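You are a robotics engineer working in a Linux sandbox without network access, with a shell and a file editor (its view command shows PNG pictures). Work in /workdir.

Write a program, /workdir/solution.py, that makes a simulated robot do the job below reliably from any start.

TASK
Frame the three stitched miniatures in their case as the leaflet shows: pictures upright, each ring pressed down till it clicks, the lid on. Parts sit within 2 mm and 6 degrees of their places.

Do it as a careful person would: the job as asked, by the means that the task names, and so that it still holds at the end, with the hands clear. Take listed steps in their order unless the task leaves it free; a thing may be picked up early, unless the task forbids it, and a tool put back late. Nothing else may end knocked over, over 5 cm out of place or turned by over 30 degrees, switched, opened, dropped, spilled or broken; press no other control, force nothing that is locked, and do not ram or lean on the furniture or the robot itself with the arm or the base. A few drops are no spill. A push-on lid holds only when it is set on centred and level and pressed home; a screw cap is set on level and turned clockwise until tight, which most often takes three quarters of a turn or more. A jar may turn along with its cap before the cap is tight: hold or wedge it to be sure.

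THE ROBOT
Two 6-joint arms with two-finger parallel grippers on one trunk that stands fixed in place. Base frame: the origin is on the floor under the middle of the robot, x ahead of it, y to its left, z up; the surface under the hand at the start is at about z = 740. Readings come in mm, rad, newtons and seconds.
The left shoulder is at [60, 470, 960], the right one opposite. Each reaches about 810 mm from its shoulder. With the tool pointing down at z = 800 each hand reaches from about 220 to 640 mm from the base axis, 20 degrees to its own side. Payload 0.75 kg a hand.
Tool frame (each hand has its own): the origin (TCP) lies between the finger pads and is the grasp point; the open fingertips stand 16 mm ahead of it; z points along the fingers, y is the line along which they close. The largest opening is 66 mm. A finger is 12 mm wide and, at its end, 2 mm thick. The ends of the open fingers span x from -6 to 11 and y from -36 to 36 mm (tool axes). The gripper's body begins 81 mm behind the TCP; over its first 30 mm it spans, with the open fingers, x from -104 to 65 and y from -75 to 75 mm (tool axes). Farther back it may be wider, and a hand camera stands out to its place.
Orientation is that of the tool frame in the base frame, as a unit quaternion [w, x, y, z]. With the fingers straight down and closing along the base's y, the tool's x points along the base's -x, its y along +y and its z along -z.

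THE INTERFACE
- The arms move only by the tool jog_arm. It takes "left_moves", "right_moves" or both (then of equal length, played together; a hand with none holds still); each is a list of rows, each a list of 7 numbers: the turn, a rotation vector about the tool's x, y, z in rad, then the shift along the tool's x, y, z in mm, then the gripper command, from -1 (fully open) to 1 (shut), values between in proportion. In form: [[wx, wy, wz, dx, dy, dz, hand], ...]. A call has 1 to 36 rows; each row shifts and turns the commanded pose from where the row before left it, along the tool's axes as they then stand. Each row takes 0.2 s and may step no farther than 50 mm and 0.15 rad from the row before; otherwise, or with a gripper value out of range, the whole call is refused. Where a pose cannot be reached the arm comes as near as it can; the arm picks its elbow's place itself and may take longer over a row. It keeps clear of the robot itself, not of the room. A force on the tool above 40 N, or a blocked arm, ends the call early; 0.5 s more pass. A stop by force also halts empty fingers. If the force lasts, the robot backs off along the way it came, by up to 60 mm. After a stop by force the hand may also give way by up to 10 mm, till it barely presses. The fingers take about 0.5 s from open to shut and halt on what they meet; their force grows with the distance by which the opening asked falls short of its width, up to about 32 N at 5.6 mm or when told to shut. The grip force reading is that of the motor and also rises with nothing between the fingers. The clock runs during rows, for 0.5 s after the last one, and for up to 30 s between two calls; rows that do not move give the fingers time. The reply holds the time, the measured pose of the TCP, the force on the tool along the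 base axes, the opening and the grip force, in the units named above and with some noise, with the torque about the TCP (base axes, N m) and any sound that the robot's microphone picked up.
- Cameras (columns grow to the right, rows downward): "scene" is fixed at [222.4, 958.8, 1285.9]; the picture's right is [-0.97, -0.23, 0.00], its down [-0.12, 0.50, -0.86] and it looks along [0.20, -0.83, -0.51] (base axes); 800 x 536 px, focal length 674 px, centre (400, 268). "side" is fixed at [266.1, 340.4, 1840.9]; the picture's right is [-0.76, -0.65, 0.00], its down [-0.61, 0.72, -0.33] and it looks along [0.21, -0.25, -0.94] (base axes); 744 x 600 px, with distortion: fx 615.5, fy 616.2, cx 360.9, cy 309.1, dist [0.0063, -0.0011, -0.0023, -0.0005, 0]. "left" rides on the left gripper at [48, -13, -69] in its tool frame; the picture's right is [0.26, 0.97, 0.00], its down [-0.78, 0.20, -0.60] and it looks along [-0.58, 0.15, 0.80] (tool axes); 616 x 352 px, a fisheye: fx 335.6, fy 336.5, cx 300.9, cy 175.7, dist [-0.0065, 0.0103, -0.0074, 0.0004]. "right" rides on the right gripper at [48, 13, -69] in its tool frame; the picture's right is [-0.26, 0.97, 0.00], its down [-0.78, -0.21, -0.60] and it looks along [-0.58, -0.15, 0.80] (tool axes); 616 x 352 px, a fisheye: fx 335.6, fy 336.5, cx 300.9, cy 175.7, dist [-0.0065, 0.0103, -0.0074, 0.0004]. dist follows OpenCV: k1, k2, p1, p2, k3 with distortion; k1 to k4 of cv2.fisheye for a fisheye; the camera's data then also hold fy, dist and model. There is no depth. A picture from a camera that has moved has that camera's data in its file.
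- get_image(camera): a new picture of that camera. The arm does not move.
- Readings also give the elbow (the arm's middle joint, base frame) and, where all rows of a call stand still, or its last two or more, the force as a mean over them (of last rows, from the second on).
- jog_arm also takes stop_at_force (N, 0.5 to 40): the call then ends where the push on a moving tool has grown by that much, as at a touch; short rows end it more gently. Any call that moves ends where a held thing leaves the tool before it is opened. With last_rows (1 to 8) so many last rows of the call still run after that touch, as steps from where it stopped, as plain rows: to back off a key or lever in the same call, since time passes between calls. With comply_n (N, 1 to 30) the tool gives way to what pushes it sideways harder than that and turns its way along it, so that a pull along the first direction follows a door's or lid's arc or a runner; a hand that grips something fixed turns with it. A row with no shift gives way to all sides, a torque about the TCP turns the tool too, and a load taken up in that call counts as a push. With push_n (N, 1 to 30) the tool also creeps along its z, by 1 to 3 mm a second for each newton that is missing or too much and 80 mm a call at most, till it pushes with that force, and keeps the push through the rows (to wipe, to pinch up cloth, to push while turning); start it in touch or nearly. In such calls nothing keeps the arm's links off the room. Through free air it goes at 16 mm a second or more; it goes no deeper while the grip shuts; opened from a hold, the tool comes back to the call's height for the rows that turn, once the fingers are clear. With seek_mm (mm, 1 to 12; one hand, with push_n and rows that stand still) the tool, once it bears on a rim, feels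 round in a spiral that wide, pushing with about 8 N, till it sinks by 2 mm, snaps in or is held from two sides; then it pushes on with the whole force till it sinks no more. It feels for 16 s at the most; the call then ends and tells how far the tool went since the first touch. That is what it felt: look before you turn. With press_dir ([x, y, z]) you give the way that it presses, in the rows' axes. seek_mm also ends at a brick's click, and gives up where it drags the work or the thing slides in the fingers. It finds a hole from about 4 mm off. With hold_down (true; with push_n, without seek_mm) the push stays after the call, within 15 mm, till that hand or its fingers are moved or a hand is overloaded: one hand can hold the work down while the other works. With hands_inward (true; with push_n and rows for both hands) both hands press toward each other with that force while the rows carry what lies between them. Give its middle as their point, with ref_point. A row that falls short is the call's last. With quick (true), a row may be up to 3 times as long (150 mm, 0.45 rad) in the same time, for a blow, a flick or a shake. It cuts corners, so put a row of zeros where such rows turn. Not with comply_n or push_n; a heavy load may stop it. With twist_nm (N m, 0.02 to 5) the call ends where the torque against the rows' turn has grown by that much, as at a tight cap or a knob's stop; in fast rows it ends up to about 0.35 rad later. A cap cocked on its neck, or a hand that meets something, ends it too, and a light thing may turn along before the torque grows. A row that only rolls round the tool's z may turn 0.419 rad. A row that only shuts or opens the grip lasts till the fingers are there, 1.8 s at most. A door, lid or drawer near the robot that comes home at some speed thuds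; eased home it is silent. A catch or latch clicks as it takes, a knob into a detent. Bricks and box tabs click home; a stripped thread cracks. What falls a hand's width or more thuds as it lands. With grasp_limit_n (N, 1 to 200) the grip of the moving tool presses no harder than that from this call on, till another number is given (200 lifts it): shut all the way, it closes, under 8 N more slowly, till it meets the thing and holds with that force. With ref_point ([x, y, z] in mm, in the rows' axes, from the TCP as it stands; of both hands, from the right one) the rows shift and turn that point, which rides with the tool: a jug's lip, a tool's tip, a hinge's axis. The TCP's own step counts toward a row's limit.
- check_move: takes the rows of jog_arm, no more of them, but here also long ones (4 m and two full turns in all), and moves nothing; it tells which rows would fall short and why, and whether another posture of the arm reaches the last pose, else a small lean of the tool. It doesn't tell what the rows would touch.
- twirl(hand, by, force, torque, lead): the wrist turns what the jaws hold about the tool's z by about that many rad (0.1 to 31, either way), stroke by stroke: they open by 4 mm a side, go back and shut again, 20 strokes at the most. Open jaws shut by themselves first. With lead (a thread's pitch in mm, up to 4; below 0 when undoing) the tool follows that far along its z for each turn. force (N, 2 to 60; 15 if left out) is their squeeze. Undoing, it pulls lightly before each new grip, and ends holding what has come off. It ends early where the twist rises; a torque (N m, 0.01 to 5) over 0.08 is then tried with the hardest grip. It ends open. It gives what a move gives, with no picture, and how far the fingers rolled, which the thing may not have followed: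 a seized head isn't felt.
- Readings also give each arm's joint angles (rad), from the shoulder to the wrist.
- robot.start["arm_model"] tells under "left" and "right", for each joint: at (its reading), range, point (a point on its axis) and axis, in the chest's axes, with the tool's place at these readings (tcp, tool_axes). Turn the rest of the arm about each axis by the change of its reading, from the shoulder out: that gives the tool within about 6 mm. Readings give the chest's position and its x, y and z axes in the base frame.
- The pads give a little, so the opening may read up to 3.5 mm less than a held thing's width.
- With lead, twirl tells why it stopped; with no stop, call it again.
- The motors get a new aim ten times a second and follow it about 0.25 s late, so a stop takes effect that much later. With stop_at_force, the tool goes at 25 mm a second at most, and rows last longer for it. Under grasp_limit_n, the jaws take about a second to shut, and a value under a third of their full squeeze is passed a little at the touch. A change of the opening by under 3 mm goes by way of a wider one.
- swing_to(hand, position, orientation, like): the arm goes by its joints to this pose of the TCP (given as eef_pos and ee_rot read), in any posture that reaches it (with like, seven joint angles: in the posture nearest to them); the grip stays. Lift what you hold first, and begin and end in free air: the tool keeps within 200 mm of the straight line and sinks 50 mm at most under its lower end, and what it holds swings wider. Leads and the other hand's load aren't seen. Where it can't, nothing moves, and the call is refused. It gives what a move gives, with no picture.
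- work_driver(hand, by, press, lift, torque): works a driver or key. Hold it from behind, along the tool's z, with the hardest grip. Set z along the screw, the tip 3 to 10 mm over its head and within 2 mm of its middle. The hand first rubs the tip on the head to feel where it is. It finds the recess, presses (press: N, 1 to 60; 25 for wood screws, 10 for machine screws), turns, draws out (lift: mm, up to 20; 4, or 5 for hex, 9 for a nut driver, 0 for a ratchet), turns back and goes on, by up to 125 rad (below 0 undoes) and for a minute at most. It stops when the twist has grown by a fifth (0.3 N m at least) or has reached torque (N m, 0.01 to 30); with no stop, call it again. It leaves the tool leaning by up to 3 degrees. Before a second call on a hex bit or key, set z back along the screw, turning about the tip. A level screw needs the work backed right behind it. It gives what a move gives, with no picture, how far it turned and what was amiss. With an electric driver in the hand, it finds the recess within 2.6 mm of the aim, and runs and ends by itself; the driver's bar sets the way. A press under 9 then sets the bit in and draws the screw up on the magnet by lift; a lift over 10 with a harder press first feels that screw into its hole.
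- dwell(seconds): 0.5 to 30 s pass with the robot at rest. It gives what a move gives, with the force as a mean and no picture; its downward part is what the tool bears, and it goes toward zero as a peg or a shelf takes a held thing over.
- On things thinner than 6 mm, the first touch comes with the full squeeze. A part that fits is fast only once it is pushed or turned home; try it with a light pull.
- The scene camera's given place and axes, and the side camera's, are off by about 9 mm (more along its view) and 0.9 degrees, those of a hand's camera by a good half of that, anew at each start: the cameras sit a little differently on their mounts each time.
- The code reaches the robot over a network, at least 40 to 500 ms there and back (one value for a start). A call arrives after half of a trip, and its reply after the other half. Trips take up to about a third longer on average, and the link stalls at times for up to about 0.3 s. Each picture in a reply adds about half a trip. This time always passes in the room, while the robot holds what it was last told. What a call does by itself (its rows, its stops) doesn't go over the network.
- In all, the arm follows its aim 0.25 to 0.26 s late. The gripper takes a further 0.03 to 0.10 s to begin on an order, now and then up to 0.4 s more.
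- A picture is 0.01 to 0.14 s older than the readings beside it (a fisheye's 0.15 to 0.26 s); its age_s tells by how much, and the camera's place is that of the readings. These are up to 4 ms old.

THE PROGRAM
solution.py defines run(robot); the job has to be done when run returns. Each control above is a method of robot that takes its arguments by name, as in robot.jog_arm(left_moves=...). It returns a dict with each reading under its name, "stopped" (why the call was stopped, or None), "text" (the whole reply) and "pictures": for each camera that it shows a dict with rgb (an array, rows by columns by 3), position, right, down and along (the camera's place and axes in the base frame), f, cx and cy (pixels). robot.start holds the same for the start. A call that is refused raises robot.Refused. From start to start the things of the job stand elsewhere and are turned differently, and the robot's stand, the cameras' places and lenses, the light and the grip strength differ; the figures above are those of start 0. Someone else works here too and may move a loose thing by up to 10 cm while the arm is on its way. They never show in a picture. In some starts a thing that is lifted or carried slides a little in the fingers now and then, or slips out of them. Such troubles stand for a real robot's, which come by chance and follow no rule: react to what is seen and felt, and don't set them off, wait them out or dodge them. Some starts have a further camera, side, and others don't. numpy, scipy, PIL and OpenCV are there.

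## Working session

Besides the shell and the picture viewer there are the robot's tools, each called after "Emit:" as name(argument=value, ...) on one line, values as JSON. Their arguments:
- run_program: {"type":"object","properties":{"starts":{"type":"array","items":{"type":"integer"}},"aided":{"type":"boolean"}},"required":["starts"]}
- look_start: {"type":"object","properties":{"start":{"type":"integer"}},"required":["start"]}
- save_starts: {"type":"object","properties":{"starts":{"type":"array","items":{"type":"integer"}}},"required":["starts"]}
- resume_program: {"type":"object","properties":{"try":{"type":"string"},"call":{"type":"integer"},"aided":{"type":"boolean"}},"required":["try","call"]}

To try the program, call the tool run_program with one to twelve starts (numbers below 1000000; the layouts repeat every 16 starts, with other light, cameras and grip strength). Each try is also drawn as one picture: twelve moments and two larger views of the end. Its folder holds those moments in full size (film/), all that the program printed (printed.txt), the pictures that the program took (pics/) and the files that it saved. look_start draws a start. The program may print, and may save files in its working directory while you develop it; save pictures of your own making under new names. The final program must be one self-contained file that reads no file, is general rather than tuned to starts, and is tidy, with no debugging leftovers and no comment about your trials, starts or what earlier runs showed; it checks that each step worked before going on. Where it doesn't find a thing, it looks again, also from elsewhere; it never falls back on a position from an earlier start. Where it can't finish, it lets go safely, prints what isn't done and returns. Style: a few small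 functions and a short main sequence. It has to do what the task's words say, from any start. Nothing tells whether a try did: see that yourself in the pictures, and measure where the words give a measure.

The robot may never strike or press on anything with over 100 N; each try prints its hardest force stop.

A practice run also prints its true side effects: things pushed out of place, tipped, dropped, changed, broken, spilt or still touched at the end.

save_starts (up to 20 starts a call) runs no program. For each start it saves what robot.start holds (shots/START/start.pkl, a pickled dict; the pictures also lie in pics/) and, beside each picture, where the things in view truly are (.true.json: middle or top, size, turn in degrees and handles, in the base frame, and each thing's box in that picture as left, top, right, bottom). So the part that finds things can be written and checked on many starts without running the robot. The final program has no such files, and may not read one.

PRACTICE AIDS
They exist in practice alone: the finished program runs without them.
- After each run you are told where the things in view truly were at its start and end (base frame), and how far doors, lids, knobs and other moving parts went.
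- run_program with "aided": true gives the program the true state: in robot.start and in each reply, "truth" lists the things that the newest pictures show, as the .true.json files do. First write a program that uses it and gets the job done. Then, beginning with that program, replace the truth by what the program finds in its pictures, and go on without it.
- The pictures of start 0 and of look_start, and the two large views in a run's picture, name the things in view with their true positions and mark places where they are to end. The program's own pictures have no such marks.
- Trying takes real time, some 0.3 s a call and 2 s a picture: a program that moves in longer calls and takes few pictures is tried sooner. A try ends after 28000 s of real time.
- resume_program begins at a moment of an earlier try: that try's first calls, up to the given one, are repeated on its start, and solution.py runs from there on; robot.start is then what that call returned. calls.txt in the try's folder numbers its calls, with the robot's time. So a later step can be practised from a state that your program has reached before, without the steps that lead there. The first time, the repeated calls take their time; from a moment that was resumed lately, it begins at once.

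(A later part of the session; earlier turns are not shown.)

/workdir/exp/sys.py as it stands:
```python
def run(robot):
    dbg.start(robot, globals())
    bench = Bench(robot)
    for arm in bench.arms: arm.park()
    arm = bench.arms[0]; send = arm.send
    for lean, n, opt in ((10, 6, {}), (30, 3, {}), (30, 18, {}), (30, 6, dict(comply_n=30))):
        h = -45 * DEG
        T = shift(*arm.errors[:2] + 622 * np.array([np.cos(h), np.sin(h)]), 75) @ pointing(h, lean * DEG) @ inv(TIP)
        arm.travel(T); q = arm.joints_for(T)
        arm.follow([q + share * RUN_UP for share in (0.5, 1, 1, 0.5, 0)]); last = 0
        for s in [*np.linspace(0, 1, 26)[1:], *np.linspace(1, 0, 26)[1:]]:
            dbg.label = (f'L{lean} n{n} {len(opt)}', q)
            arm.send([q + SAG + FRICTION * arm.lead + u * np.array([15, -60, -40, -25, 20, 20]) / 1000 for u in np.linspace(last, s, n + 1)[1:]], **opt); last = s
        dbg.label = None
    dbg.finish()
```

View /workdir/v/a.jpg

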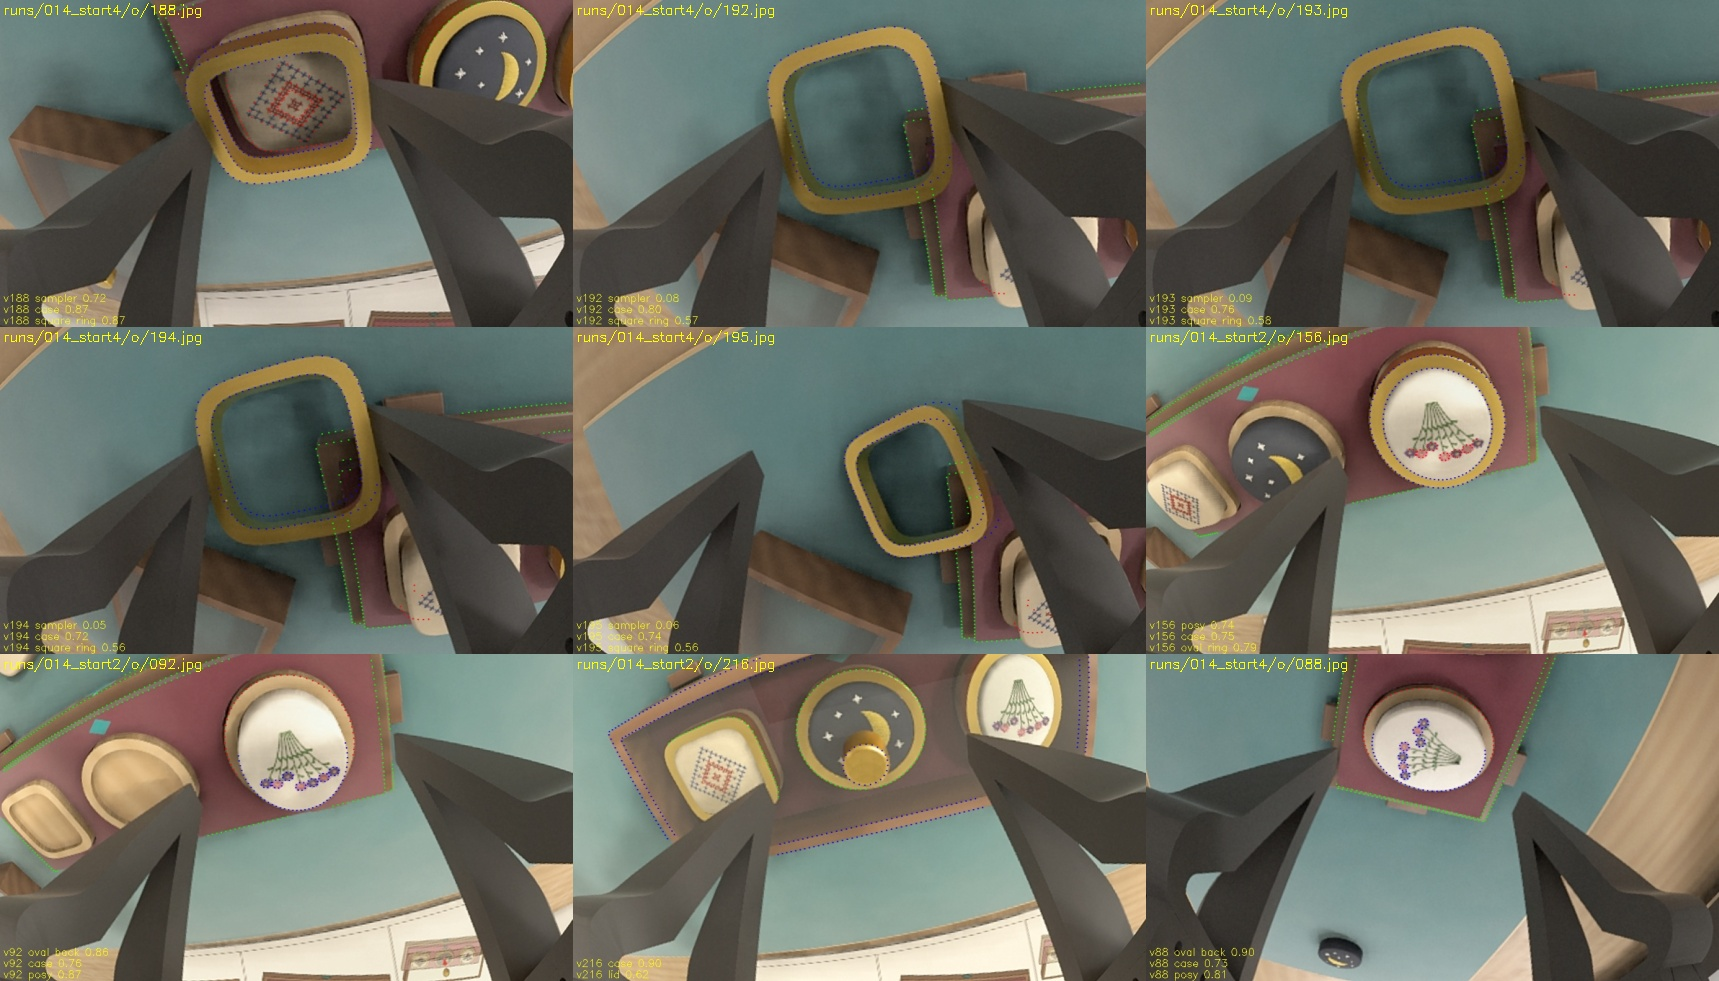

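```bash
cd /workdir; ls; wc -l src/*.py; cat build.py; cat src/a_base.py src/b_things.py
```

```text
__pycache__
ba.py
build.py
dev
ed.py
exp
exp6.py
fing.py
geo.py
geo2.py
geo3.py
hdr.py
lg.sh
lint.py
mont.py
pics
runs
shots
solution.py
src
src_v1
st.py
start0
t.py
tplan.py
v
  266 src/a_base.py
  187 src/b_things.py
  219 src/c_arm.py
  173 src/d_find.py
   84 src/e_plan.py
  208 src/f_work.py
   14 src/z_main.py
 1151 total
import sys,glob
src=''.join(open(f).read() for f in sorted(glob.glob('/workdir/src/*.py')))
dev=src.replace('\nDEG =','\nimport sys; sys.path.insert(0,"/workdir/dev")\nfrom dbg import dbg\nDEG =',1)
open('/workdir/dev/sol.py','w').write(dev)
a=sys.argv[1:]
if a==['final']: out=''.join(l for l in src.splitlines(True) if '#DBG' not in l)
elif a==['lib']: out=None
else: out=dev+''.join('\n\n'+open(f).read() for f in a)
compile(out or dev,'s','exec')
if out: open('/workdir/solution.py','w').write(out)
import subprocess; subprocess.run(['python3','/workdir/lint.py','/workdir/solution.py' if out else '/workdir/dev/sol.py'])
"""Frames three stitched miniatures in their case and puts the lid on.

Poses are 4x4 matrices in mm. They are given in the case's frame unless named otherwise: its
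origin lies on the mat under the middle of the case, x points away from the robot (the way
that is "up" in the pictures), y to the left and z up. A part's origin is the middle of its
underside. Things are located by fitting their edges in the hand cameras' pictures.
"""
from collections import namedtuple
from contextlib import suppress
from copy import copy
from functools import cache, partial
from itertools import product

import cv2
import numpy as np
from numpy.linalg import inv, norm
from scipy.ndimage import gaussian_filter1d
from scipy.optimize import least_squares, linprog
from scipy.spatial.transform import Rotation

DEG = np.pi / 180


class Setback(Exception):
    """A step did not work out, and has to be looked at afresh."""


# ---------------------------------------------------------------- geometry

def pose(*vector):
    """The pose of a shift (x, y, z) and a rotation vector."""
    matrix = np.eye(4)
    matrix[:3, 3] = vector[:3]
    if len(vector) > 3:
        matrix[:3, :3] = cv2.Rodrigues(np.array(vector[3:], float))[0]
    return matrix


def shift(x=0, y=0, z=0):
    return pose(x, y, z)


def turn(x=0, y=0, z=0):
    return pose(0, 0, 0, x, y, z)


def vector_of(matrix):
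    return np.r_[matrix[:3, 3], Rotation.from_matrix(matrix[:3, :3]).as_rotvec()]


def apply(matrix, points):
    return np.asarray(points) @ matrix[:3, :3].T + matrix[:3, 3]


def unit(v):
    return v / (norm(v, axis=-1, keepdims=True) + 1e-12)


def yaw_of(matrix):
    return np.arctan2(matrix[1, 0] - matrix[0, 1], matrix[0, 0] + matrix[1, 1])


def tilt_of(matrix):
    return np.arccos(np.clip(matrix[2, 2], -1, 1))


def line(a, b, gap=2.4):
    """Points along a straight edge; like all edges, rows of a place and a direction."""
    a, b = np.array(a, float), np.array(b, float)
    count = max(2, round(norm(b - a) / gap))
    points = a + np.outer((np.arange(count) + 0.5) / count, b - a)
    return np.c_[points, np.tile(unit(b - a), (count, 1))]


def moved(at, edges):
    return np.c_[apply(at, edges[:, :3]), edges[:, 3:] @ at[:3, :3].T]


def facing(edges, eye):
    """Those edges of an outline whose outer wall is turned toward the eye."""
    return edges[(np.cross(edges[:, 3:], [0, 0, 1]) * unit(eye - edges[:, :3])).sum(1) > 0.12]


def seen_at(edges, eye, z):
    """Where the lines of sight to the edges pass the height z."""
    points = edges[:, :3]
    return points + (eye - points) * (z - points[:, 2:]) / (eye[2] - points[:, 2:])


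class Outline:
    """A superellipse with half sizes a and b; without a power, a rectangle."""

    def __init__(self, a, b, power=None, x=0, y=0):
        self.half, self.power, self.middle = np.array([a, b], float), power, np.array([x, y])

    def grown(self, by):
        return Outline(*(self.half + by), self.power, *self.middle)

    def holds(self, points):
        return norm((points[..., :2] - self.middle) / self.half, self.power or np.inf, -1) < 1

    def edges(self, z=0, count=72):
        if not self.power:
            ends = [[*self.middle + self.half * s, z] for s in ((1, 1), (-1, 1), (-1, -1), (1, -1))]
            return np.vstack([line(ends[i - 1], ends[i]) for i in range(4)])
        angles = np.arange(count) * 2 * np.pi / count
        ways = np.c_[np.cos(angles), np.sin(angles)]
        points = self.middle + self.half * ways / norm(ways, self.power, 1)[:, None]
        out = unit(np.sign(ways) * abs(ways) ** (self.power - 1) / self.half)
        return np.c_[points, 0 * angles + z, -out[:, 1], out[:, 0], 0 * angles]

    def hollow(self, top, floor, eye):
        """The edges that show of a hollow with this outline."""
        low = self.edges(floor)
        return np.vstack([self.edges(top), low[self.grown(-1.2).holds(seen_at(low, eye, top))]])


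# ---------------------------------------------------------------- pictures

def sample(image, pixels):
    flat = pixels.reshape(-1, 2).astype(np.float32)
    table = np.pad(flat, ((0, 1024 - len(flat) % 1024), (0, 0))).reshape(-1, 1024, 2)
    values = cv2.remap(image, table, None, cv2.INTER_LINEAR, borderMode=cv2.BORDER_REPLICATE)
    channels = image.shape[2:]
    return values.reshape(-1, *channels)[:len(flat)].reshape(*pixels.shape[:-1], *channels)


def opponent(rgb):
    """Brightness and two colour differences."""
    return rgb @ np.array([[1 / 3, 1 / 3, 1 / 3], [1, -1, 0], [0, 0.8, -0.8]], np.float32).T


def edge_maps(image, blur=1.3):
    """How clearly an edge passes each pixel, for 12 directions across the edge."""
    smooth = cv2.GaussianBlur(image, (0, 0), blur)
    light = cv2.GaussianBlur(image[..., 0], (0, 0), 4) + 25
    gx, gy = cv2.Sobel(smooth, -1, 1, 0) / 8, cv2.Sobel(smooth, -1, 0, 1) / 8
    xx, xy, yy = [(a * b).sum(2) / light ** 2 for a, b in ((gx, gx), (gx, gy), (gy, gy))]
    energy, maps = xx + yy + 1e-9, []
    for angle in np.arange(12) * np.pi / 12:
        c, s = float(np.cos(angle)), float(np.sin(angle))
        share = np.square((xx * c * c + 2 * xy * c * s + yy * s * s) / energy)
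        maps.append(cv2.GaussianBlur(share * share * energy / (energy + 0.02 ** 2), (0, 0), 1))
    return np.array(maps)


class View:
    """A fisheye picture, the camera's pose and the pixels that nothing hides."""

    def __init__(self, picture, camera):
        self.camera, self.dist = camera, [*picture["dist"][::-1], 1]
        self.focal = np.array([picture["f"], picture["fy"]])
        self.centre = np.array([picture["cx"], picture["cy"]])
        self.rgb = picture["rgb"].astype(np.float32)
        self.image, self.maps, self.faint, self.white = opponent(self.rgb), None, 0.03, 0
        self.clear = np.pad(np.ones(np.array(self.rgb.shape[:2]) - 6, np.float32), 3)

    @property
    def eye(self):
        return self.camera[:3, 3]

    def pixels(self, points):
        local = apply(inv(self.camera), points)
        angle = np.arctan2(norm(local[..., :2], axis=-1), local[..., 2])
        bent = angle * np.polyval(self.dist, np.minimum(angle ** 2, 1.6))
        return self.centre + self.focal * unit(local[..., :2]) * bent[..., None]

    def rays(self, pixels):
        flat = (np.asarray(pixels) - self.centre) / self.focal
        bent = norm(flat, axis=-1, keepdims=True)
        angle = bent / np.polyval(self.dist, bent ** 2)
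        local = np.concatenate([unit(flat) * np.sin(angle), np.cos(angle)], -1)
        return local @ self.camera[:3, :3].T

    def shows(self, pixels):
        return sample(self.clear, pixels) > 0.99

    def without(self, bodies):
        """This view less what the convex bodies, each given by its corners, cover."""
        rest = copy(self)
        rest.clear = self.clear.copy()
        for corners in bodies:
            hull = cv2.convexHull(np.round(self.pixels(corners)).astype(np.int32))
            cv2.fillConvexPoly(rest.clear, hull, 0)
            cv2.polylines(rest.clear, [hull], True, 0, 6)
        return rest

    def colours(self, points):
        """The logarithms of green, of red over green and of green over blue."""
        r, g, b = np.moveaxis(np.log(sample(self.rgb, self.pixels(points)) + 4), -1, 0)
        return np.stack([g, r - g, g - b], -1) - self.white

    def trace(self, model, at):
        """The model's edges in sight: points, pixels, normals and the length each stands for."""
        edges = model(apply(inv(at), self.eye))
        points = apply(at, edges[:, :3])
        pixels = self.pixels(points)
        along = unit(self.pixels(apply(at, edges[:, :3] + 0.2 * edges[:, 3:])) - pixels)
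        length = np.minimum(norm(pixels - np.roll(pixels, 1, 0), axis=1), 4) / 4
        keep = self.shows(pixels)
        return points[keep], pixels[keep], (along[:, ::-1] * [-1, 1])[keep], length[keep]

    def match(self, pixels, normals, doubt):
        """How far along each normal the likeliest edge lies, and how sure that is."""
        steps = np.arange(-np.ceil(2.5 * doubt) - 2, np.ceil(2.5 * doubt) + 2.1, 0.5)
        across = pixels[:, None] + steps[:, None] * normals[:, None]
        side = (normals[:, ::-1] * [1, -1])[:, None]
        profile = sum(sample(self.image, across + k * side) for k in (-1.5, 0, 1.5)) / 3
        slope = norm(gaussian_filter1d(profile, 1.4, axis=1, order=1), axis=2)
        slope = 2 * slope / (profile[..., 0].mean(1, keepdims=True) + 25)
        a, b, c = slope[:, :-2], slope[:, 1:-1], slope[:, 2:]
        peak = (b > a) & (b >= c) & self.shows(across[:, 1:-1])
        offset = steps[1:-1] + peak * 0.25 * (a - c) / np.minimum(a - 2 * b + c, -1e-9)
        weight = (peak * b ** 2 / (b ** 2 + self.faint ** 2)) ** 2
        weight = weight * np.exp(-0.5 * (offset / doubt) ** 2)
        best = np.arange(len(pixels)), weight.argmax(1)
        return offset[best], weight[best] ** 2 / (weight.sum(1) + 1e-6)

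    def slide(self, model, at, reach):
        """The best match, and its pose, up to reach pixels across the line of sight."""
        points, pixels, normals, length = self.trace(model, at)
        if length.sum() < 10:
            return 0, at
        if self.maps is None:
            self.maps = edge_maps(self.image)
        some = np.diff(np.floor(np.cumsum(length) * min(1, 250 / length.sum())), prepend=0) > 0
        way = np.round(np.arctan2(*normals[some].T[::-1]) / np.pi * 12).astype(int) % 12
        moves = np.mgrid[-reach:reach + 1:2, -reach:reach + 1:2].reshape(2, -1).T
        spots = np.round(pixels[some]).astype(int) + moves[:, None]
        x, y = np.moveaxis(np.clip(spots, 0, np.array(self.clear.shape[::-1]) - 1), -1, 0)
        scores = np.where(self.clear[y, x] > 0, self.maps[way, y, x], 0.2).mean(1)
        before, after = self.rays([pixels.mean(0), pixels.mean(0) + moves[scores.argmax()]])
        return scores.max(), pose(*(after - before) * norm(points.mean(0) - self.eye)) @ at

    def find(self, model, guesses, leeway, reach, tries=3):
        """The best fit that starts from one of the most promising guesses."""
        starts = sorted(((*self.slide(model, at, reach), at) for at in guesses), key=lambda s: -s[0])
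        fits = [Fit(self, model, at, leeway, start) for _, start, at in starts[:tries]]
        return max(fits, key=lambda fit: fit.score)


class Fit:
    """The pose, near a guess, at which a model's edges lie on those in a view.

    leeway is the guess's likely error, in its own axes: shifts in mm, then turns in degrees.
    score is the share of the edges in sight that was found, less a little for straying.
    """

    def __init__(self, view, model, guess, leeway, start):
        self.pose = start
        prior = np.diag(1 / (np.array(leeway) * [1, 1, 1, DEG, DEG, DEG]) ** 2)
        for doubt in (4, 3, 2.5, 2, 1.5, 1, 1, 1):
            points, pixels, normals, length = view.trace(model, self.pose)
            offset, sure = view.match(pixels, normals, doubt)
            moved = view.pixels(points + 0.1 * self.pose[:3, :3].T[:, None])
            slopes = 10 * ((moved - pixels) * normals).sum(2).T
            slopes = np.c_[slopes, np.cross(apply(inv(self.pose), points), slopes)]
            weighted = slopes.T * sure * length * 2 / doubt ** 2
            self.firmness = weighted @ slopes + prior
            pull = weighted @ offset - prior @ vector_of(inv(guess) @ self.pose)
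            self.pose = self.pose @ pose(*np.linalg.solve(self.firmness, pull))
        self.length = length.sum()
        stray = vector_of(inv(guess) @ self.pose)
        self.score = sure @ length / (self.length + 3) - 0.004 * stray @ prior @ stray


# ---------------------------------------------------------------- the things

TABLE, BASE_TOP, POCKET_FLOOR, VELVET_TOP = -9, 10.9, 15, 19
FRAME_HEIGHT, FRAME_WALL, BACK_FLOOR = 7.85, 4.72, 5
BOARD, MAT = Outline(165, 390, x=40), Outline(160.7, 384.6, x=40)
BASE, VELVET = Outline(44.5, 110.5), Outline(38, 103.85)
TABS = [Outline(54, 10, y=77.5), Outline(54, 10, y=-77.5), Outline(10, 120)]
LEAFLET = Outline(100, 225, x=325)
SHAPES = {"oval": (29, 24, 2), "round": (27, 27, 2), "square": (25, 25, 4.4)}
POCKETS = {shape: Outline(*SHAPES[shape], y=y).grown(0.65) for shape, y in zip(SHAPES, (67.8, 0, -67.8))}

FLOWERS = [(6.9, 12.4), (8.5, 8.5), (9.6, 4.2), (9.9, -0.3), (4.1, -3.6), (6.2, -8.1), (4.8, -11.7)]
STARS = [(13.4, -2.2), (8.6, -10.9), (2.2, -4.4), (-3.3, -13), (-10.9, -6.5), (-15.1, 2.2),
         (7.7, 14), (-5.3, 15.1)]
MOTIFS = {
    "posy": [Outline(1.85, 1.85, 2, *at).edges(0, 8) for at in FLOWERS],
    "moon": [Outline(1.15, 1.15, 2, *at).edges(0, 6) for at in STARS]
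    + [Outline(10.4, bulge, 2, y=0.35).edges(0, 40)[3:18] for bulge in (11.3, 4.5)],
    "sampler": [line([size * a, 0, 0], [0, size * b, 0], size / 4)
                for size, a, b in product((6.05, 9.1, 16.15), (-1, 1), (-1, 1))],
}


def case_edges(eye):
    foot, step = facing(BASE.edges(0), eye), BASE.edges(BASE_TOP)
    return np.vstack([
        foot[~np.any([tab.grown(4).holds(foot) for tab in TABS], 0)],
        step[~VELVET.grown(1).holds(seen_at(step, eye, VELVET_TOP))],
        facing(VELVET.edges(BASE_TOP), eye), VELVET.edges(VELVET_TOP),
        *[pocket.hollow(VELVET_TOP, POCKET_FLOOR, eye) for pocket in POCKETS.values()]])


def board_edges(eye):
    return np.vstack([case_edges(eye), MAT.edges(0)[::2]])


def filled_case_edges(parts, eye):
    """The edges of the case that the parts in it leave in sight, and the rims of the rings."""
    edges = case_edges(eye)
    for part in parts:
        for z in (VELVET_TOP, part.pose[2, 3] + part.height):
            edges = edges[~part.outline.grown(2).holds(apply(inv(part.pose), seen_at(edges, eye, z)))]
    rings = [part for part in parts if part.kind == "ring"]
    return np.vstack([edges] + [moved(ring.pose, ring.outline.edges(ring.height)) for ring in rings])


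class Part:
    """A thing to put in. It sinks by depth into its home and fits there in so many ways.

    pinch is the height at which the fingertips take it, and pose is where it was seen last.
    """

    def __init__(self, name, outline, height, home, depth, ways, pinch):
        self.name, self.outline, self.handle, self.height = name, outline, outline, height
        self.home, self.depth, self.ways, self.pinch = home, depth, ways, pinch
        self.pose, self.base, self.done, self.window = None, None, False, 0

    def bodies(self):
        """Convex bodies, by their corners, that cover what it hides."""
        rim = self.outline.edges(0)[:, :3]
        for piece in np.array_split(np.arange(len(rim)), 24):
            points = rim[np.r_[piece[0] - 1, piece]]
            points = np.vstack([points, points * [*self.window / self.outline.half, 1]])
            yield apply(self.pose, np.vstack([points, points + [0, 0, self.height]]))

    def surface(self, points):
        """The height of its top over points in its own frame."""
        return np.where(self.outline.holds(points), self.height, -np.inf)

    def colour_fits(self, view, at):
        return np.median(view.colours(apply(at, self.outline.grown(-3).edges(self.height)[:, :3])) @ [0, 1, -1]) < 0.45

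    def underside(self):
        return np.vstack([self.outline.edges(0, 36)[:, :3] * size for size in (1, 0.7, 0.4, 0.1)])

    def upper_edges(self, eye):
        """The edges that still show when it has sunk into its home."""
        edges = self.edges(eye)
        return edges[edges[:, 2] > 0]

    def yaws(self):
        """Turns about the vertical that cover all the ways in which it can look."""
        return np.arange(0, 2 * np.pi / self.ways, 4 / self.outline.half.max())

    def offset(self):
        """The small move that takes its home to where it lies."""
        step = 2 * np.pi / self.ways
        return self.pose @ inv(self.home @ turn(z=round(yaw_of(self.pose) / step) * step))


class Frame(Part):
    """A frame's wooden back, or its brass ring, which has no floor."""

    def __init__(self, shape, kind, level, depth, floor):
        home = shift(*POCKETS[shape].middle, level)
        ways = {"oval": 2, "round": 720, "square": 4}[shape]
        super().__init__(f"{shape} {kind}", Outline(*SHAPES[shape]), FRAME_HEIGHT, home, depth, ways, 3)
        self.kind, self.floor, self.inner = kind, floor, self.outline.grown(-FRAME_WALL)
        self.window = 0 if floor else self.inner.half

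    def edges(self, eye):
        return np.vstack([self.outline.edges(self.height), facing(self.outline.edges(0), eye),
                          self.inner.hollow(self.height, self.floor, eye)])

    def colour_fits(self, view, at):
        rim = np.median(view.colours(apply(at, self.inner.grown(2.3).edges(self.height)[:, :3])), 0)
        walls = np.vstack([facing(self.outline.edges(4), apply(inv(at), view.eye)),
                           facing(self.inner.edges(6) * [1, 1, 1, -1, -1, -1], apply(inv(at), view.eye))])
        wall = np.median(view.colours(apply(at, walls[:, :3])), 0) if len(walls) else rim
        self.col = np.r_[rim, wall] * 10  #DBG
        return rim[1] - rim[2] < 0.45 and (max(rim[2], wall[2] - 0.1) > 0.45) == (self.kind == "ring")

    def surface(self, points):
        return np.where(self.inner.holds(points), self.floor or -np.inf, super().surface(points))


class Miniature(Part):
    kind = "miniature"

    def __init__(self, shape, name, ways):
        home = shift(*POCKETS[shape].middle, POCKET_FLOOR + BACK_FLOOR)
        super().__init__(name, Outline(*SHAPES[shape]).grown(-5), 12.25, home, 3, ways, 5.5)
        self.motif = np.vstack(MOTIFS[name]) * ([1.013 if ways == 4 else 1.023] * 3 + [1] * 3) + [0, 0, 12.4, 0, 0, 0]

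    def edges(self, eye):
        """The stitching and the silhouette, which runs over the rounded shoulder or the foot."""
        foot, wide, high = self.outline.edges(0), 3.5, 2.3
        out, up = np.cross(foot[:, 3:], [0, 0, 1]), np.array([0, 0, 1])
        core = foot[:, :3] - wide * out + (self.height - high) * up
        u, v = ((eye - core) * out).sum(1, keepdims=True) / wide, (eye - core)[:, 2:] / high
        angle = np.arctan2(-u, v) - 1 / np.hypot(u, v)
        shoulder = core + wide * np.cos(angle) * out + high * np.sin(angle) * up
        return np.vstack([np.c_[np.where(angle > 0, shoulder, foot[:, :3]), foot[:, 3:]], self.motif])


class Lid(Part):
    kind = "lid"

    def __init__(self):
        super().__init__("lid", BASE, 27.5, shift(z=BASE_TOP), VELVET_TOP - BASE_TOP, 2, 35)
        self.handle, self.inner = Outline(7.7, 7.7, 2), BASE.grown(-6)
        self.window = self.inner.half

    def edges(self, eye):
        return np.vstack([BASE.edges(self.height), facing(BASE.edges(0), eye),
                          self.inner.hollow(self.height, 0, eye), self.handle.edges(47.8, 24)])

    def surface(self, points):
        return np.where(self.handle.grown(20).holds(points), 49, super().surface(points) + 3)


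def kit():
    """The parts, in the order of the leaflet."""
    backs = [Frame(shape, "back", POCKET_FLOOR, VELVET_TOP - POCKET_FLOOR, BACK_FLOOR) for shape in SHAPES]
    miniatures = [Miniature("oval", "posy", 1), Miniature("round", "moon", 1), Miniature("square", "sampler", 4)]
    rings = [Frame(shape, "ring", POCKET_FLOOR + FRAME_HEIGHT, 9, 0) for shape in SHAPES]
    for back, miniature, ring in zip(backs, miniatures, rings):
        miniature.base, ring.base = back, miniature
    return [*backs, *miniatures, *rings, Lid()]


def ground(points, parts=()):
    """The height of whatever lies highest at each point."""
    z = np.full(points.shape[:-1], TABLE)
    for outlines, top in (([BOARD], 0), (TABS, 5), ([BASE], BASE_TOP), ([VELVET], VELVET_TOP),
                          (POCKETS.values(), POCKET_FLOOR)):
        z[np.any([outline.holds(points) for outline in outlines], 0)] = top
    z = np.where(LEAFLET.holds(points), TABLE + 1.75 * (points[..., 0] - 225), z)
    for part in parts:
        local = (points[..., :2] - part.pose[:2, 3]) @ turn(z=yaw_of(part.pose))[:2, :2]
        z = np.maximum(z, part.surface(local) + local @ part.pose[2, :2] + part.pose[2, 3])
    return z


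def resting_poses(part, spot, others):
    """The ways in which a part can lie near a spot: flat, or tipped over an edge."""
    poses = []
    for nudge in ((0, 0), (7, 0), (-7, 0), (0, 7), (0, -7)):
        points = part.underside()
        heights = ground(points + [*np.add(spot[:2], nudge), 0], others)
        a, b, z = linprog([0, 0, 1], -points - [0, 0, 1], -heights, bounds=(None, None)).x
        at = pose(*spot[:2], z, np.arctan(b), -np.arctan(a), 0)
        if all(norm((at[2] - other[2]) * [25, 25, 0, 1]) > 2 for other in poses):
            poses.append(at)
    return poses
```

```bash
cd /workdir; cat src/c_arm.py
```

```text
# ---------------------------------------------------------------- the arms

UPPER_ARM, FOREARM, HAND = (59.6, 0, 300), 300, 199.7
TIP = shift(3.9, 0, 16.35)                  # between the fingertips, in the tool's frame
JOINT_LOW = np.array([-1.6, -1.0, 0.45, -1.6, 0.2, -3.0])
JOINT_HIGH = np.array([1.6, 1.215, 2.75, 1.6, 2.05, 3.0])
SAG = np.array([0, -8, 1.5, 0, -4, 0]) / 1000       # what an aim has to lead a joint by,
FRICTION = np.array([2, 11, 8, 4, 2.5, 2]) / 1000   # and further by this along its motion
RUN_UP = np.array([5, -12, -15, -14, 15, 10]) / 1000
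TRAVEL_HEIGHT = 85


def forward(q):
    """The tool's pose in the shoulder's frame."""
    return (turn(z=q[0]) @ turn(y=q[1]) @ pose(*UPPER_ARM, 0, q[2], 0) @ pose(0, 0, FOREARM, 0, 0, q[3])
            @ turn(y=q[4]) @ pose(0, 0, HAND, 0, 0, q[5]))


def inverse(tool):
    """The joint angles for one or many poses of the tool in the shoulder's frame."""
    x, y, z = (tool[..., :3, 3] - HAND * tool[..., :3, 2]).T
    upper, crook = norm(UPPER_ARM), np.arctan2(UPPER_ARM[0], UPPER_ARM[2])
    bend = np.arccos(np.clip((x * x + y * y + z * z - upper ** 2 - FOREARM ** 2) / (2 * upper * FOREARM), -1, 1))
    waist = np.arctan2(y, x)
    pitch = np.arctan2(np.hypot(x, y), z) - np.arctan2(np.sin(bend), upper / FOREARM + np.cos(bend))
    m = Rotation.from_euler("ZY", np.stack([waist, pitch + bend], -1)).inv().as_matrix() @ tool[..., :3, :3]
    return np.stack([waist, pitch - crook, bend + crook, np.arctan2(m[..., 1, 2], m[..., 0, 2]),
                     np.arccos(np.clip(m[..., 2, 2], -1, 1)), np.arctan2(m[..., 2, 1], -m[..., 2, 0])], -1)


def pointing(heading, lean):
    """The tool's turn with the fingers down, leaning toward a heading."""
    return turn(z=heading) @ turn(y=np.pi - lean)


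def finger_bodies(width):
    """Convex bodies that cover the fingers, in the tool's frame."""
    blade = [[8.8, 0, 16.4], [-1, 0, 16.4], [8.8, 2.2, 16.4], [20.4, 5.1, -41.5], [20.4, 27.4, -41.5],
             [-29, 7.8, -61], [1, 34, -61]]
    root = [[x, y, z] for y in (5.5, 31) for x, z in ((19, -37), (28, -46), (32, -53), (32, -63), (-29, -63))]
    shares = np.linspace(0, 1, 5)[:, None, None, None]
    for body, side in product((blade, root), (-1, 1)):
        corners = (np.array(body) + [0, width / 2, 0]) * [1, side, 1]
        yield (corners[:, None] * shares + corners * (1 - shares)).reshape(-1, 3)


def finger_edges(width, eye):
    """The fingers' silhouette, in the tool's frame."""
    edges = []
    for side in (-1, 1):
        near, far, back, near_root, back_root, far_root = (np.array([
            [8.8, 0, 16.35], [-1, 0, 16.35], [8.8, 2.2, 16.35],
            [20.4, 5.1, -41.5], [20.4, 27.4, -41.5], [-22, 5.8, -41.5]]) + [0, width / 2, 0]) * [1, side, 1]
        edges.append(line(back, 0.3 * back + 0.7 * back_root, 1.7))
        if width / 2 - side * eye[1] > 10:
            edges += [line(near, far, 1)[1:-1], line(far, far_root, 1.5)]
        elif width / 2 - side * eye[1] < -3:
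            edges.append(line(near, near_root))
    return np.vstack(edges)


class Arm:
    """One arm and its camera. It learns from the case where its joints truly stand."""

    def __init__(self, robot, side):
        self.robot, self.side, self.sign = robot, side, 1 if side == "left" else -1
        self.shoulder = shift(60, 470 * self.sign, 960)
        self.stated_mount = (shift(48.1, -12.6 * self.sign, -69.1)
                             @ turn(z=np.pi / 2 - 0.2595 * self.sign) @ turn(x=-0.6387))
        self.mount = self.stated_mount
        self.errors, self.sightings = np.zeros(15), []
        self.errors[:3] = self.shoulder[:3, 3] - [500, 0, 740 - TABLE]
        self.take_readings(robot.start)
        self.aim, self.opening, self.lead = self.read, 66, np.zeros(6)
        self.course, self.trim, self.mat_colour, self.snaps = inverse(self.read), np.zeros(6), 0, 0

    def take_readings(self, reply):
        w, x, y, z = reply[self.side + "_ee_rot"]
        tool = pose(*reply[self.side + "_eef_pos"], *Rotation.from_quat([x, y, z, w]).as_rotvec())
        self.read, self.width = inv(self.shoulder) @ tool, reply[self.side + "_width"]
        self.force = norm(reply[self.side + "_force"])

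    @staticmethod
    def true_pose(q, errors):
        """errors: the shoulder's place, the joints' offsets and the hand's skew."""
        return pose(*errors[:3]) @ forward(q + errors[3:9]) @ pose(*errors[9:])

    @property
    def tool(self):
        return self.true_pose(inverse(self.read), self.errors)

    def joints_for(self, tool):
        return inverse(pose(*-self.errors[:3]) @ tool @ inv(pose(*self.errors[9:]))) - self.errors[3:9]

    def strain(self, tool):
        """Zero for an easy pose, rising toward the joints' limits; infinite beyond them."""
        q = self.joints_for(tool)
        room = (np.minimum(q - JOINT_LOW, JOINT_HIGH - q) / [1, 0.14, 0.14, 0.5, 0.3, 0.4]).min(-1)
        return np.where(room > 0.35, np.maximum(1 - room, 0) ** 2, np.inf)

    def bearing(self, spot):
        """The heading and the distance from the shoulder to a spot."""
        x, y = np.asarray(spot)[:2] - self.errors[:2]
        return np.arctan2(y, x), np.hypot(x, y)

    def send(self, aims, **options):
        """Aims the joints at each of these angles in turn."""
        rows = []
        for q in aims:
            aim = forward(np.clip(q, JOINT_LOW, JOINT_HIGH))
            step = vector_of(inv(self.aim) @ aim)
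            for left in range(int(max(norm(step[:3]) / 49, norm(step[3:]) / 0.148)) + 1, 0, -1):
                step = vector_of(inv(self.aim) @ aim) / left
                rows.append([*step[3:].tolist(), *step[:3].tolist(), float(1 - self.opening / 33)])
                self.aim = self.aim @ pose(*step)
        for first in range(0, len(rows), 36):
            reply = self.robot.jog_arm(**{self.side + "_moves": rows[first:first + 36]}, **options)
            self.take_readings(reply)
            self.snaps += "snap" in reply["text"] or "click" in reply["text"]
            dbg.reply(self, reply)  #DBG
            if reply["stopped"] or "out of reach" in reply["text"]:
                self.aim = self.read
                raise Setback(reply["stopped"] or "a pose was out of reach")

    def follow(self, path, start=None):
        """Goes through these joint angles, leading each joint by its sag and friction."""
        aims, self.course = [], inverse(self.read) if start is None else start
        for q in path:
            self.lead = np.clip(self.lead + (q - self.course) / 0.003, -1, 1)
            aims.append(q + SAG + FRICTION * self.lead)
            self.course = q
        self.send(aims + aims[-1:])

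    def nudge(self, held, ways):
        """Takes what it holds through small moves (x, y, z, yaw), sparing the sticky elbow."""
        q, free = inverse(self.read), np.eye(6)[[0, 1, 3, 4, 5]] / 1000
        start, ends = self.tool @ held, [self.true_pose(q + step, self.errors) @ held for step in free]
        slopes = np.array([[*(end - start)[:3, 3], *vector_of(end @ inv(start))[3:] * [25, 25, 50]] for end in ends])
        steps = np.linalg.solve(slopes @ slopes.T + 0.01 ** 2 * np.eye(5), slopes[:, [0, 1, 2, 5]]).T @ free
        self.follow(self.course + np.array(ways) * [1, 1, 1, 50] @ steps, self.course)

    def move(self, *targets, pace=30):
        """Goes along straight lines, by pace mm a row, with the wrist rolling evenly."""
        path, start = [], self.tool
        for target in targets:
            first, last = self.joints_for(start), self.joints_for(target)
            swing = Rotation.align_vectors([target[:3, 2]], [start[:3, 2]])[0].as_rotvec()
            way = target[:3, 3] - start[:3, 3]
            count = int(max(norm(way) / pace, abs(last - first).max() / 0.13)) + 1
            for share in np.arange(1, count + 1) / count:
                q = self.joints_for(pose(*share * way) @ start @ turn(*share * swing @ start[:3, :3]))
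                path.append(np.r_[q[:5], first[5] + share * (last[5] - first[5])])
            start = target
        self.follow(path)

    def travel(self, target, height=TRAVEL_HEIGHT):
        """Goes up, across and down, with the fingertips at least at this height in between."""
        ends = [shift(z=max(0, height - (at @ TIP)[2, 3])) @ at for at in (self.tool, target)]
        self.move(*ends, target)

    def settle(self, target, close_enough):
        """Comes to the target from the same side again and again, till it stops close enough."""
        goal = self.joints_for(target)
        for _ in range(8):
            self.follow([goal + self.trim + share * RUN_UP for share in (0.5, 1, 1, 0.5, 0)])
            self.trim = np.clip(self.trim + 0.6 * (goal - inverse(self.read)), -0.02, 0.02)
            if close_enough():
                break
        dbg.log("  settle", _ + 1, (self.tool - target)[:3, 3], self.trim * 1000)  #DBG

    def park(self):
        home = shift(*self.errors[:2] + [250, 0], 200) @ pointing(0, 0)
        if norm(self.tool[:3, 3] - home[:3, 3]) > 40:
            self.travel(home)

    def grip(self, opening):
        self.opening = min(opening, 66)
        self.send([inverse(self.aim)] * 3)

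    def picture(self):
        picture = self.robot.get_image(camera=self.side)["pictures"][self.side]
        axes = Rotation.from_matrix(np.c_[picture["right"], picture["down"], picture["along"]])
        self.read = inv(self.shoulder) @ pose(*picture["position"], *axes.as_rotvec()) @ inv(self.stated_mount)
        return picture

    def look(self):
        view = View(self.picture(), self.tool @ self.mount)
        view.white = self.mat_colour
        view = view.without(apply(self.tool, body) for body in finger_bodies(self.width))
        dbg.view(self, view)  #DBG
        return view

    def learn_mount(self):
        """Finds how the camera sits on the hand, from the fingers at several openings."""
        fits = []
        for opening in (38, 47, 56, 66):
            self.grip(opening)
            view = View(self.picture(), self.stated_mount)
            view.faint = 0.12
            guesses = [shift(*by) for by in product(range(-12, 13, 3), repeat=3)] + [fit.pose for fit in fits]
            fits.append(view.find(partial(finger_edges, self.width), guesses, (6, 6, 6, 0.4, 0.4, 0.4), 4, 8))
            dbg.log("fingers", self.side, fits[-1].score, fits[-1].pose)  #DBG
        self.mount = inv(pose(*np.median([vector_of(fit.pose) for fit in fits], 0))) @ self.stated_mount

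    def learn_joints(self, view, fit):
        """Adds a sighting of the case, and fits the arm's errors to all of them."""
        seen = inv(fit.pose) @ view.camera @ inv(self.mount)
        doubt = inv(fit.firmness) + np.diag([0.3] * 3 + [0.1 * DEG] * 3) ** 2
        self.sightings.append((inverse(self.read), inv(seen), np.linalg.cholesky(inv(doubt)).T))
        spread = [300, 300, 5, 0.3, 0.03, 0.03, 0.04, 0.04, 0.06, 1, 1, 1, 0.007, 0.007, 0.007]

        def misses(errors):
            return np.concatenate([errors * (np.arange(15) > 2) / spread] + [
                weight @ vector_of(self.true_pose(q, errors) @ back) for q, back, weight in self.sightings])
        self.errors = least_squares(misses, self.errors, x_scale=spread,
                                    loss="soft_l1" if len(self.sightings) > 3 else "linear").x
        dbg.log("learn", self.side, fit.score, fit.pose, self.errors * np.r_[1, 1, 1, [1000] * 6, 1, 1, 1, [1000] * 3])  #DBG
```

```bash
cd /workdir; cat src/d_find.py
```

```text
# ---------------------------------------------------------------- looking

BODY = np.array([[x, y, -66] for x in (-104, -60, -20, 25, 70) for y in (-75, -38, 0, 38, 75)]
                + [[x, y, -30] for x in (-25, 25) for y in (-60, 60)] + [[55, 0, -50]])


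def plane(xs, ys, z, gap=2):
    x, y = np.mgrid[xs[0]:xs[1]:gap, ys[0]:ys[1]:gap]
    return np.stack([x, y, 0.0 * x + z], -1)


def clearance(tools, points, parts=()):
    """How high the lowest of these points of the tool stands over what lies below it."""
    places = points @ np.swapaxes(tools[..., :3, :3], -1, -2) + tools[..., None, :3, 3]
    return (places[..., 2] - ground(places, parts)).min(-1)


def look_at(arm, spot, distance, swing=0, lean=0, roll=0):
    """Takes a picture with the spot above the fingers, from as near to that stance as may be."""
    tools = []
    for further, more in sorted(product(range(0, 300, 30), range(0, 45, 6)), key=lambda o: o[0] + 4 * o[1]):
        tool = pointing(arm.bearing(spot)[0] + swing * DEG, min(lean + more, 45) * DEG) @ turn(z=roll * DEG)
        sight = apply(tool @ arm.mount, unit(np.array([0, -0.22, 1])) * (distance + further))
        tools.append(shift(*spot - sight) @ tool)
    tools = np.array(tools)
    fine = (arm.strain(tools) < 0.3) & (clearance(tools, BODY) > 65) & ((tools @ TIP)[:, 2, 3] > 68)
    if not fine.any():
        raise Setback("there is no way to look there")
    arm.travel(tools[fine.argmax()])
    return arm.look()


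def spot_case(view):
    """Fits the case where the view shows the most of its red velvet."""
    grid = plane((-170, 190), (-350, 350), VELVET_TOP)
    red = view.colours(grid) @ [0, 1, -1]
    red = cv2.blur(np.where(view.shows(view.pixels(grid)), red, np.median(red)), (104, 38))
    x, y, _ = grid.reshape(-1, 3)[red.argmax()]
    guesses = [pose(x, y, z, 0, 0, yaw * DEG) for yaw in range(-30, 31, 3) for z in (-15, 0, 15)]
    fit = view.find(case_edges, guesses, (30, 30, 20, 4, 4, 4), 24, 6)
    return view.find(board_edges, [fit.pose], (30, 30, 20, 4, 4, 4), 0)


def calibrate(arm):
    """Finds the case, then learns the arm's errors by looking at it in many postures."""
    arm.learn_mount()
    for y, distance in product((0, 150, -150), (340, 280)):
        view = look_at(arm, np.array([0, y, 0]), distance, lean=5)
        fit = spot_case(view)
        dbg.draw(view, board_edges, fit, "spot")  #DBG
        if fit.score > 0.4:
            arm.learn_joints(view, fit)
            mat = apply(fit.pose, plane((-110, 190), (-300, 300), 0, 10))
            arm.mat_colour = np.median(view.colours(mat[view.shows(view.pixels(mat))]), 0)
            break
    else:
        raise Setback("the case is not to be seen")
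    for distance, swing, lean, roll in ((250, 0, 0, 0), (220, 50, 20, 45), (220, -50, 20, -45), (190, 0, 30, 0),
                                        (200, 0, 10, 80), (170, 0, 5, 35), (170, 0, 5, -35), (200, 0, 10, -80)):
        with suppress(Setback):
            view = look_at(arm, np.array([0, 30 * arm.sign, VELVET_TOP]), distance, swing, lean, roll)
            fit = view.find(board_edges, [turn(z=yaw * DEG) for yaw in (-2, 0, 2)], (15, 15, 15, 3, 3, 3), 24)
            dbg.draw(view, board_edges, fit, "cal")  #DBG
            if fit.score > 0.35:
                arm.learn_joints(view, fit)
    if len(arm.sightings) < 4:
        raise Setback(f"the {arm.side} hand sees the case too badly")
    arm.park()


def round_spots(view, z, radii, least):
    """Places at height z that have edges on all sides, at a distance between the radii."""
    grid = plane((-290, 250), (-620, 620), z, 1.5)
    pixels = view.pixels(grid)
    near = view.shows(pixels) & (unit(view.eye - grid)[..., 2] > 0.55)
    maps, reach = np.minimum(edge_maps(sample(view.image, pixels), 0.9), 0.5) * near, round(radii[1] / 1.5)
    sides = []
    for k in range(24):
        kernel = np.zeros((2 * reach + 1,) * 2, np.uint8)
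        way = np.array([np.cos(k * np.pi / 12), np.sin(k * np.pi / 12)]) / 1.5
        cv2.line(kernel, *[np.round(reach + r * way).astype(int) for r in radii], 1)
        sides.append(cv2.dilate(maps[k % 12], kernel, borderValue=0))
    closed = cv2.GaussianBlur(2 * np.mean(sides, 0), (0, 0), reach / 10)
    peaks = (closed == cv2.dilate(closed, np.ones((21, 21)))) & (closed > least) & (ground(grid) < 20)
    return grid[peaks][np.argsort(-closed[peaks])]


def fit_lying(view, part, spot, others, reach=14):
    """Fits a part that lies, turned any way, up to reach mm from a spot."""
    guesses = [rest @ turn(z=yaw) for rest in resting_poses(part, spot, others) for yaw in part.yaws()]
    pixels = 2 * round(reach * view.focal[0] / norm(view.eye - spot) / 2)
    return view.find(part.edges, guesses, (15, 15, 1.5, 3, 3, 20), pixels)


class Bench:
    """The arms, and what is known of the parts."""

    def __init__(self, robot):
        self.arms, self.parts = [Arm(robot, "left"), Arm(robot, "right")], kit()

    def others(self, part=None):
        return [other for other in self.parts if other is not part and other.pose is not None]

    def use(self, arm):
        for other in self.arms:
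            if other is not arm:
                other.park()
        return arm

    def nearest_arm(self, spot):
        return min(self.arms, key=lambda arm: arm.bearing(spot)[1])

    def look_at(self, spot, distance, **stance):
        return look_at(self.use(self.nearest_arm(spot)), np.asarray(spot), distance, **stance)

    def identify(self, view, spot, parts):
        """The parts that may lie at a spot, with their fits; the likeliest comes first."""
        below = [other for other in self.others() if other.done or other not in parts]
        fits = [(fit_lying(view, part, spot, below), part) for part in parts]
        fits = [(fit, part) for fit, part in fits if fit.score > 0.42 and part.colour_fits(view, fit.pose)]
        fits.sort(key=lambda pair: -pair[0].score)
        dbg.log("identify", spot, *[f"{p.name} {f.score:.2f}" for f, p in fits[:3]], *[x for f, p in fits[:1] for x in (f.pose, dbg.true(p.name), getattr(p, "col", ""))])  #DBG
        [dbg.draw(view, p.edges, f, p.name) for f, p in fits[:1]]  #DBG
        return fits

    def examine(self, spot, parts):
        """Looks at a spot from close by, and notes which part lies there."""
        view = self.look_at(spot, 230 if parts[0].kind == "lid" else 175, lean=4)
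        for fit, part in self.identify(view, spot, parts)[:1]:
            if fit.score > 0.52:
                part.pose = fit.pose

    def loose(self, lid):
        return [part for part in self.parts if not part.done and (part.kind == "lid") == lid]

    def take_stock(self, view):
        """Notes the parts that a view shows, looking closer where it leaves a doubt."""
        for z, radii, parts in ((44, (6, 12), self.loose(True)), (6, (17, 31), self.loose(False))):
            for spot in round_spots(view, z, radii, 0.88):
                known = [other.pose[:3, 3] + [0, 0, 6] for other in self.others()]
                sight = unit(spot - view.eye)
                if all(part.pose is not None for part in parts) or any(
                        norm(np.cross(place - view.eye, sight)) < 27 for place in known):
                    continue
                fits = self.identify(view, spot, parts)
                if fits and fits[0][0].score > max([0.5] + [fit.score for fit, _ in fits[1:]]) + 0.1:
                    fits[0][1].pose = fits[0][0].pose
                elif fits and fits[0][0].score > 0.48:
                    self.examine(spot, parts)

    def search(self, wanted, near):
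        """Looks over the board and the table, outward from a spot, till the parts are found."""
        spots = sorted(product((-150, 0, 140), range(-440, 441, 176), [0]), key=lambda s: norm(np.subtract(s, near)))
        for (distance, swing), spot in product(((270, 0), (210, 30)), spots):
            if all(part.pose is not None for part in wanted):
                return
            with suppress(Setback):
                view = self.look_at(spot, distance, swing=swing, lean=-6)
                dbg.tag("survey")  #DBG
                self.take_stock(view)

    def find(self, part):
        """Makes sure where a part lies now."""
        last, part.pose = part.pose, None
        spot = np.zeros(3) if last is None else apply(last, [0, 0, 6])
        if last is not None:
            self.examine(spot, self.loose(part.kind == "lid"))
        if part.pose is None:
            self.search([part], spot)
        if part.pose is None:
            raise Setback("it is not to be seen")
```

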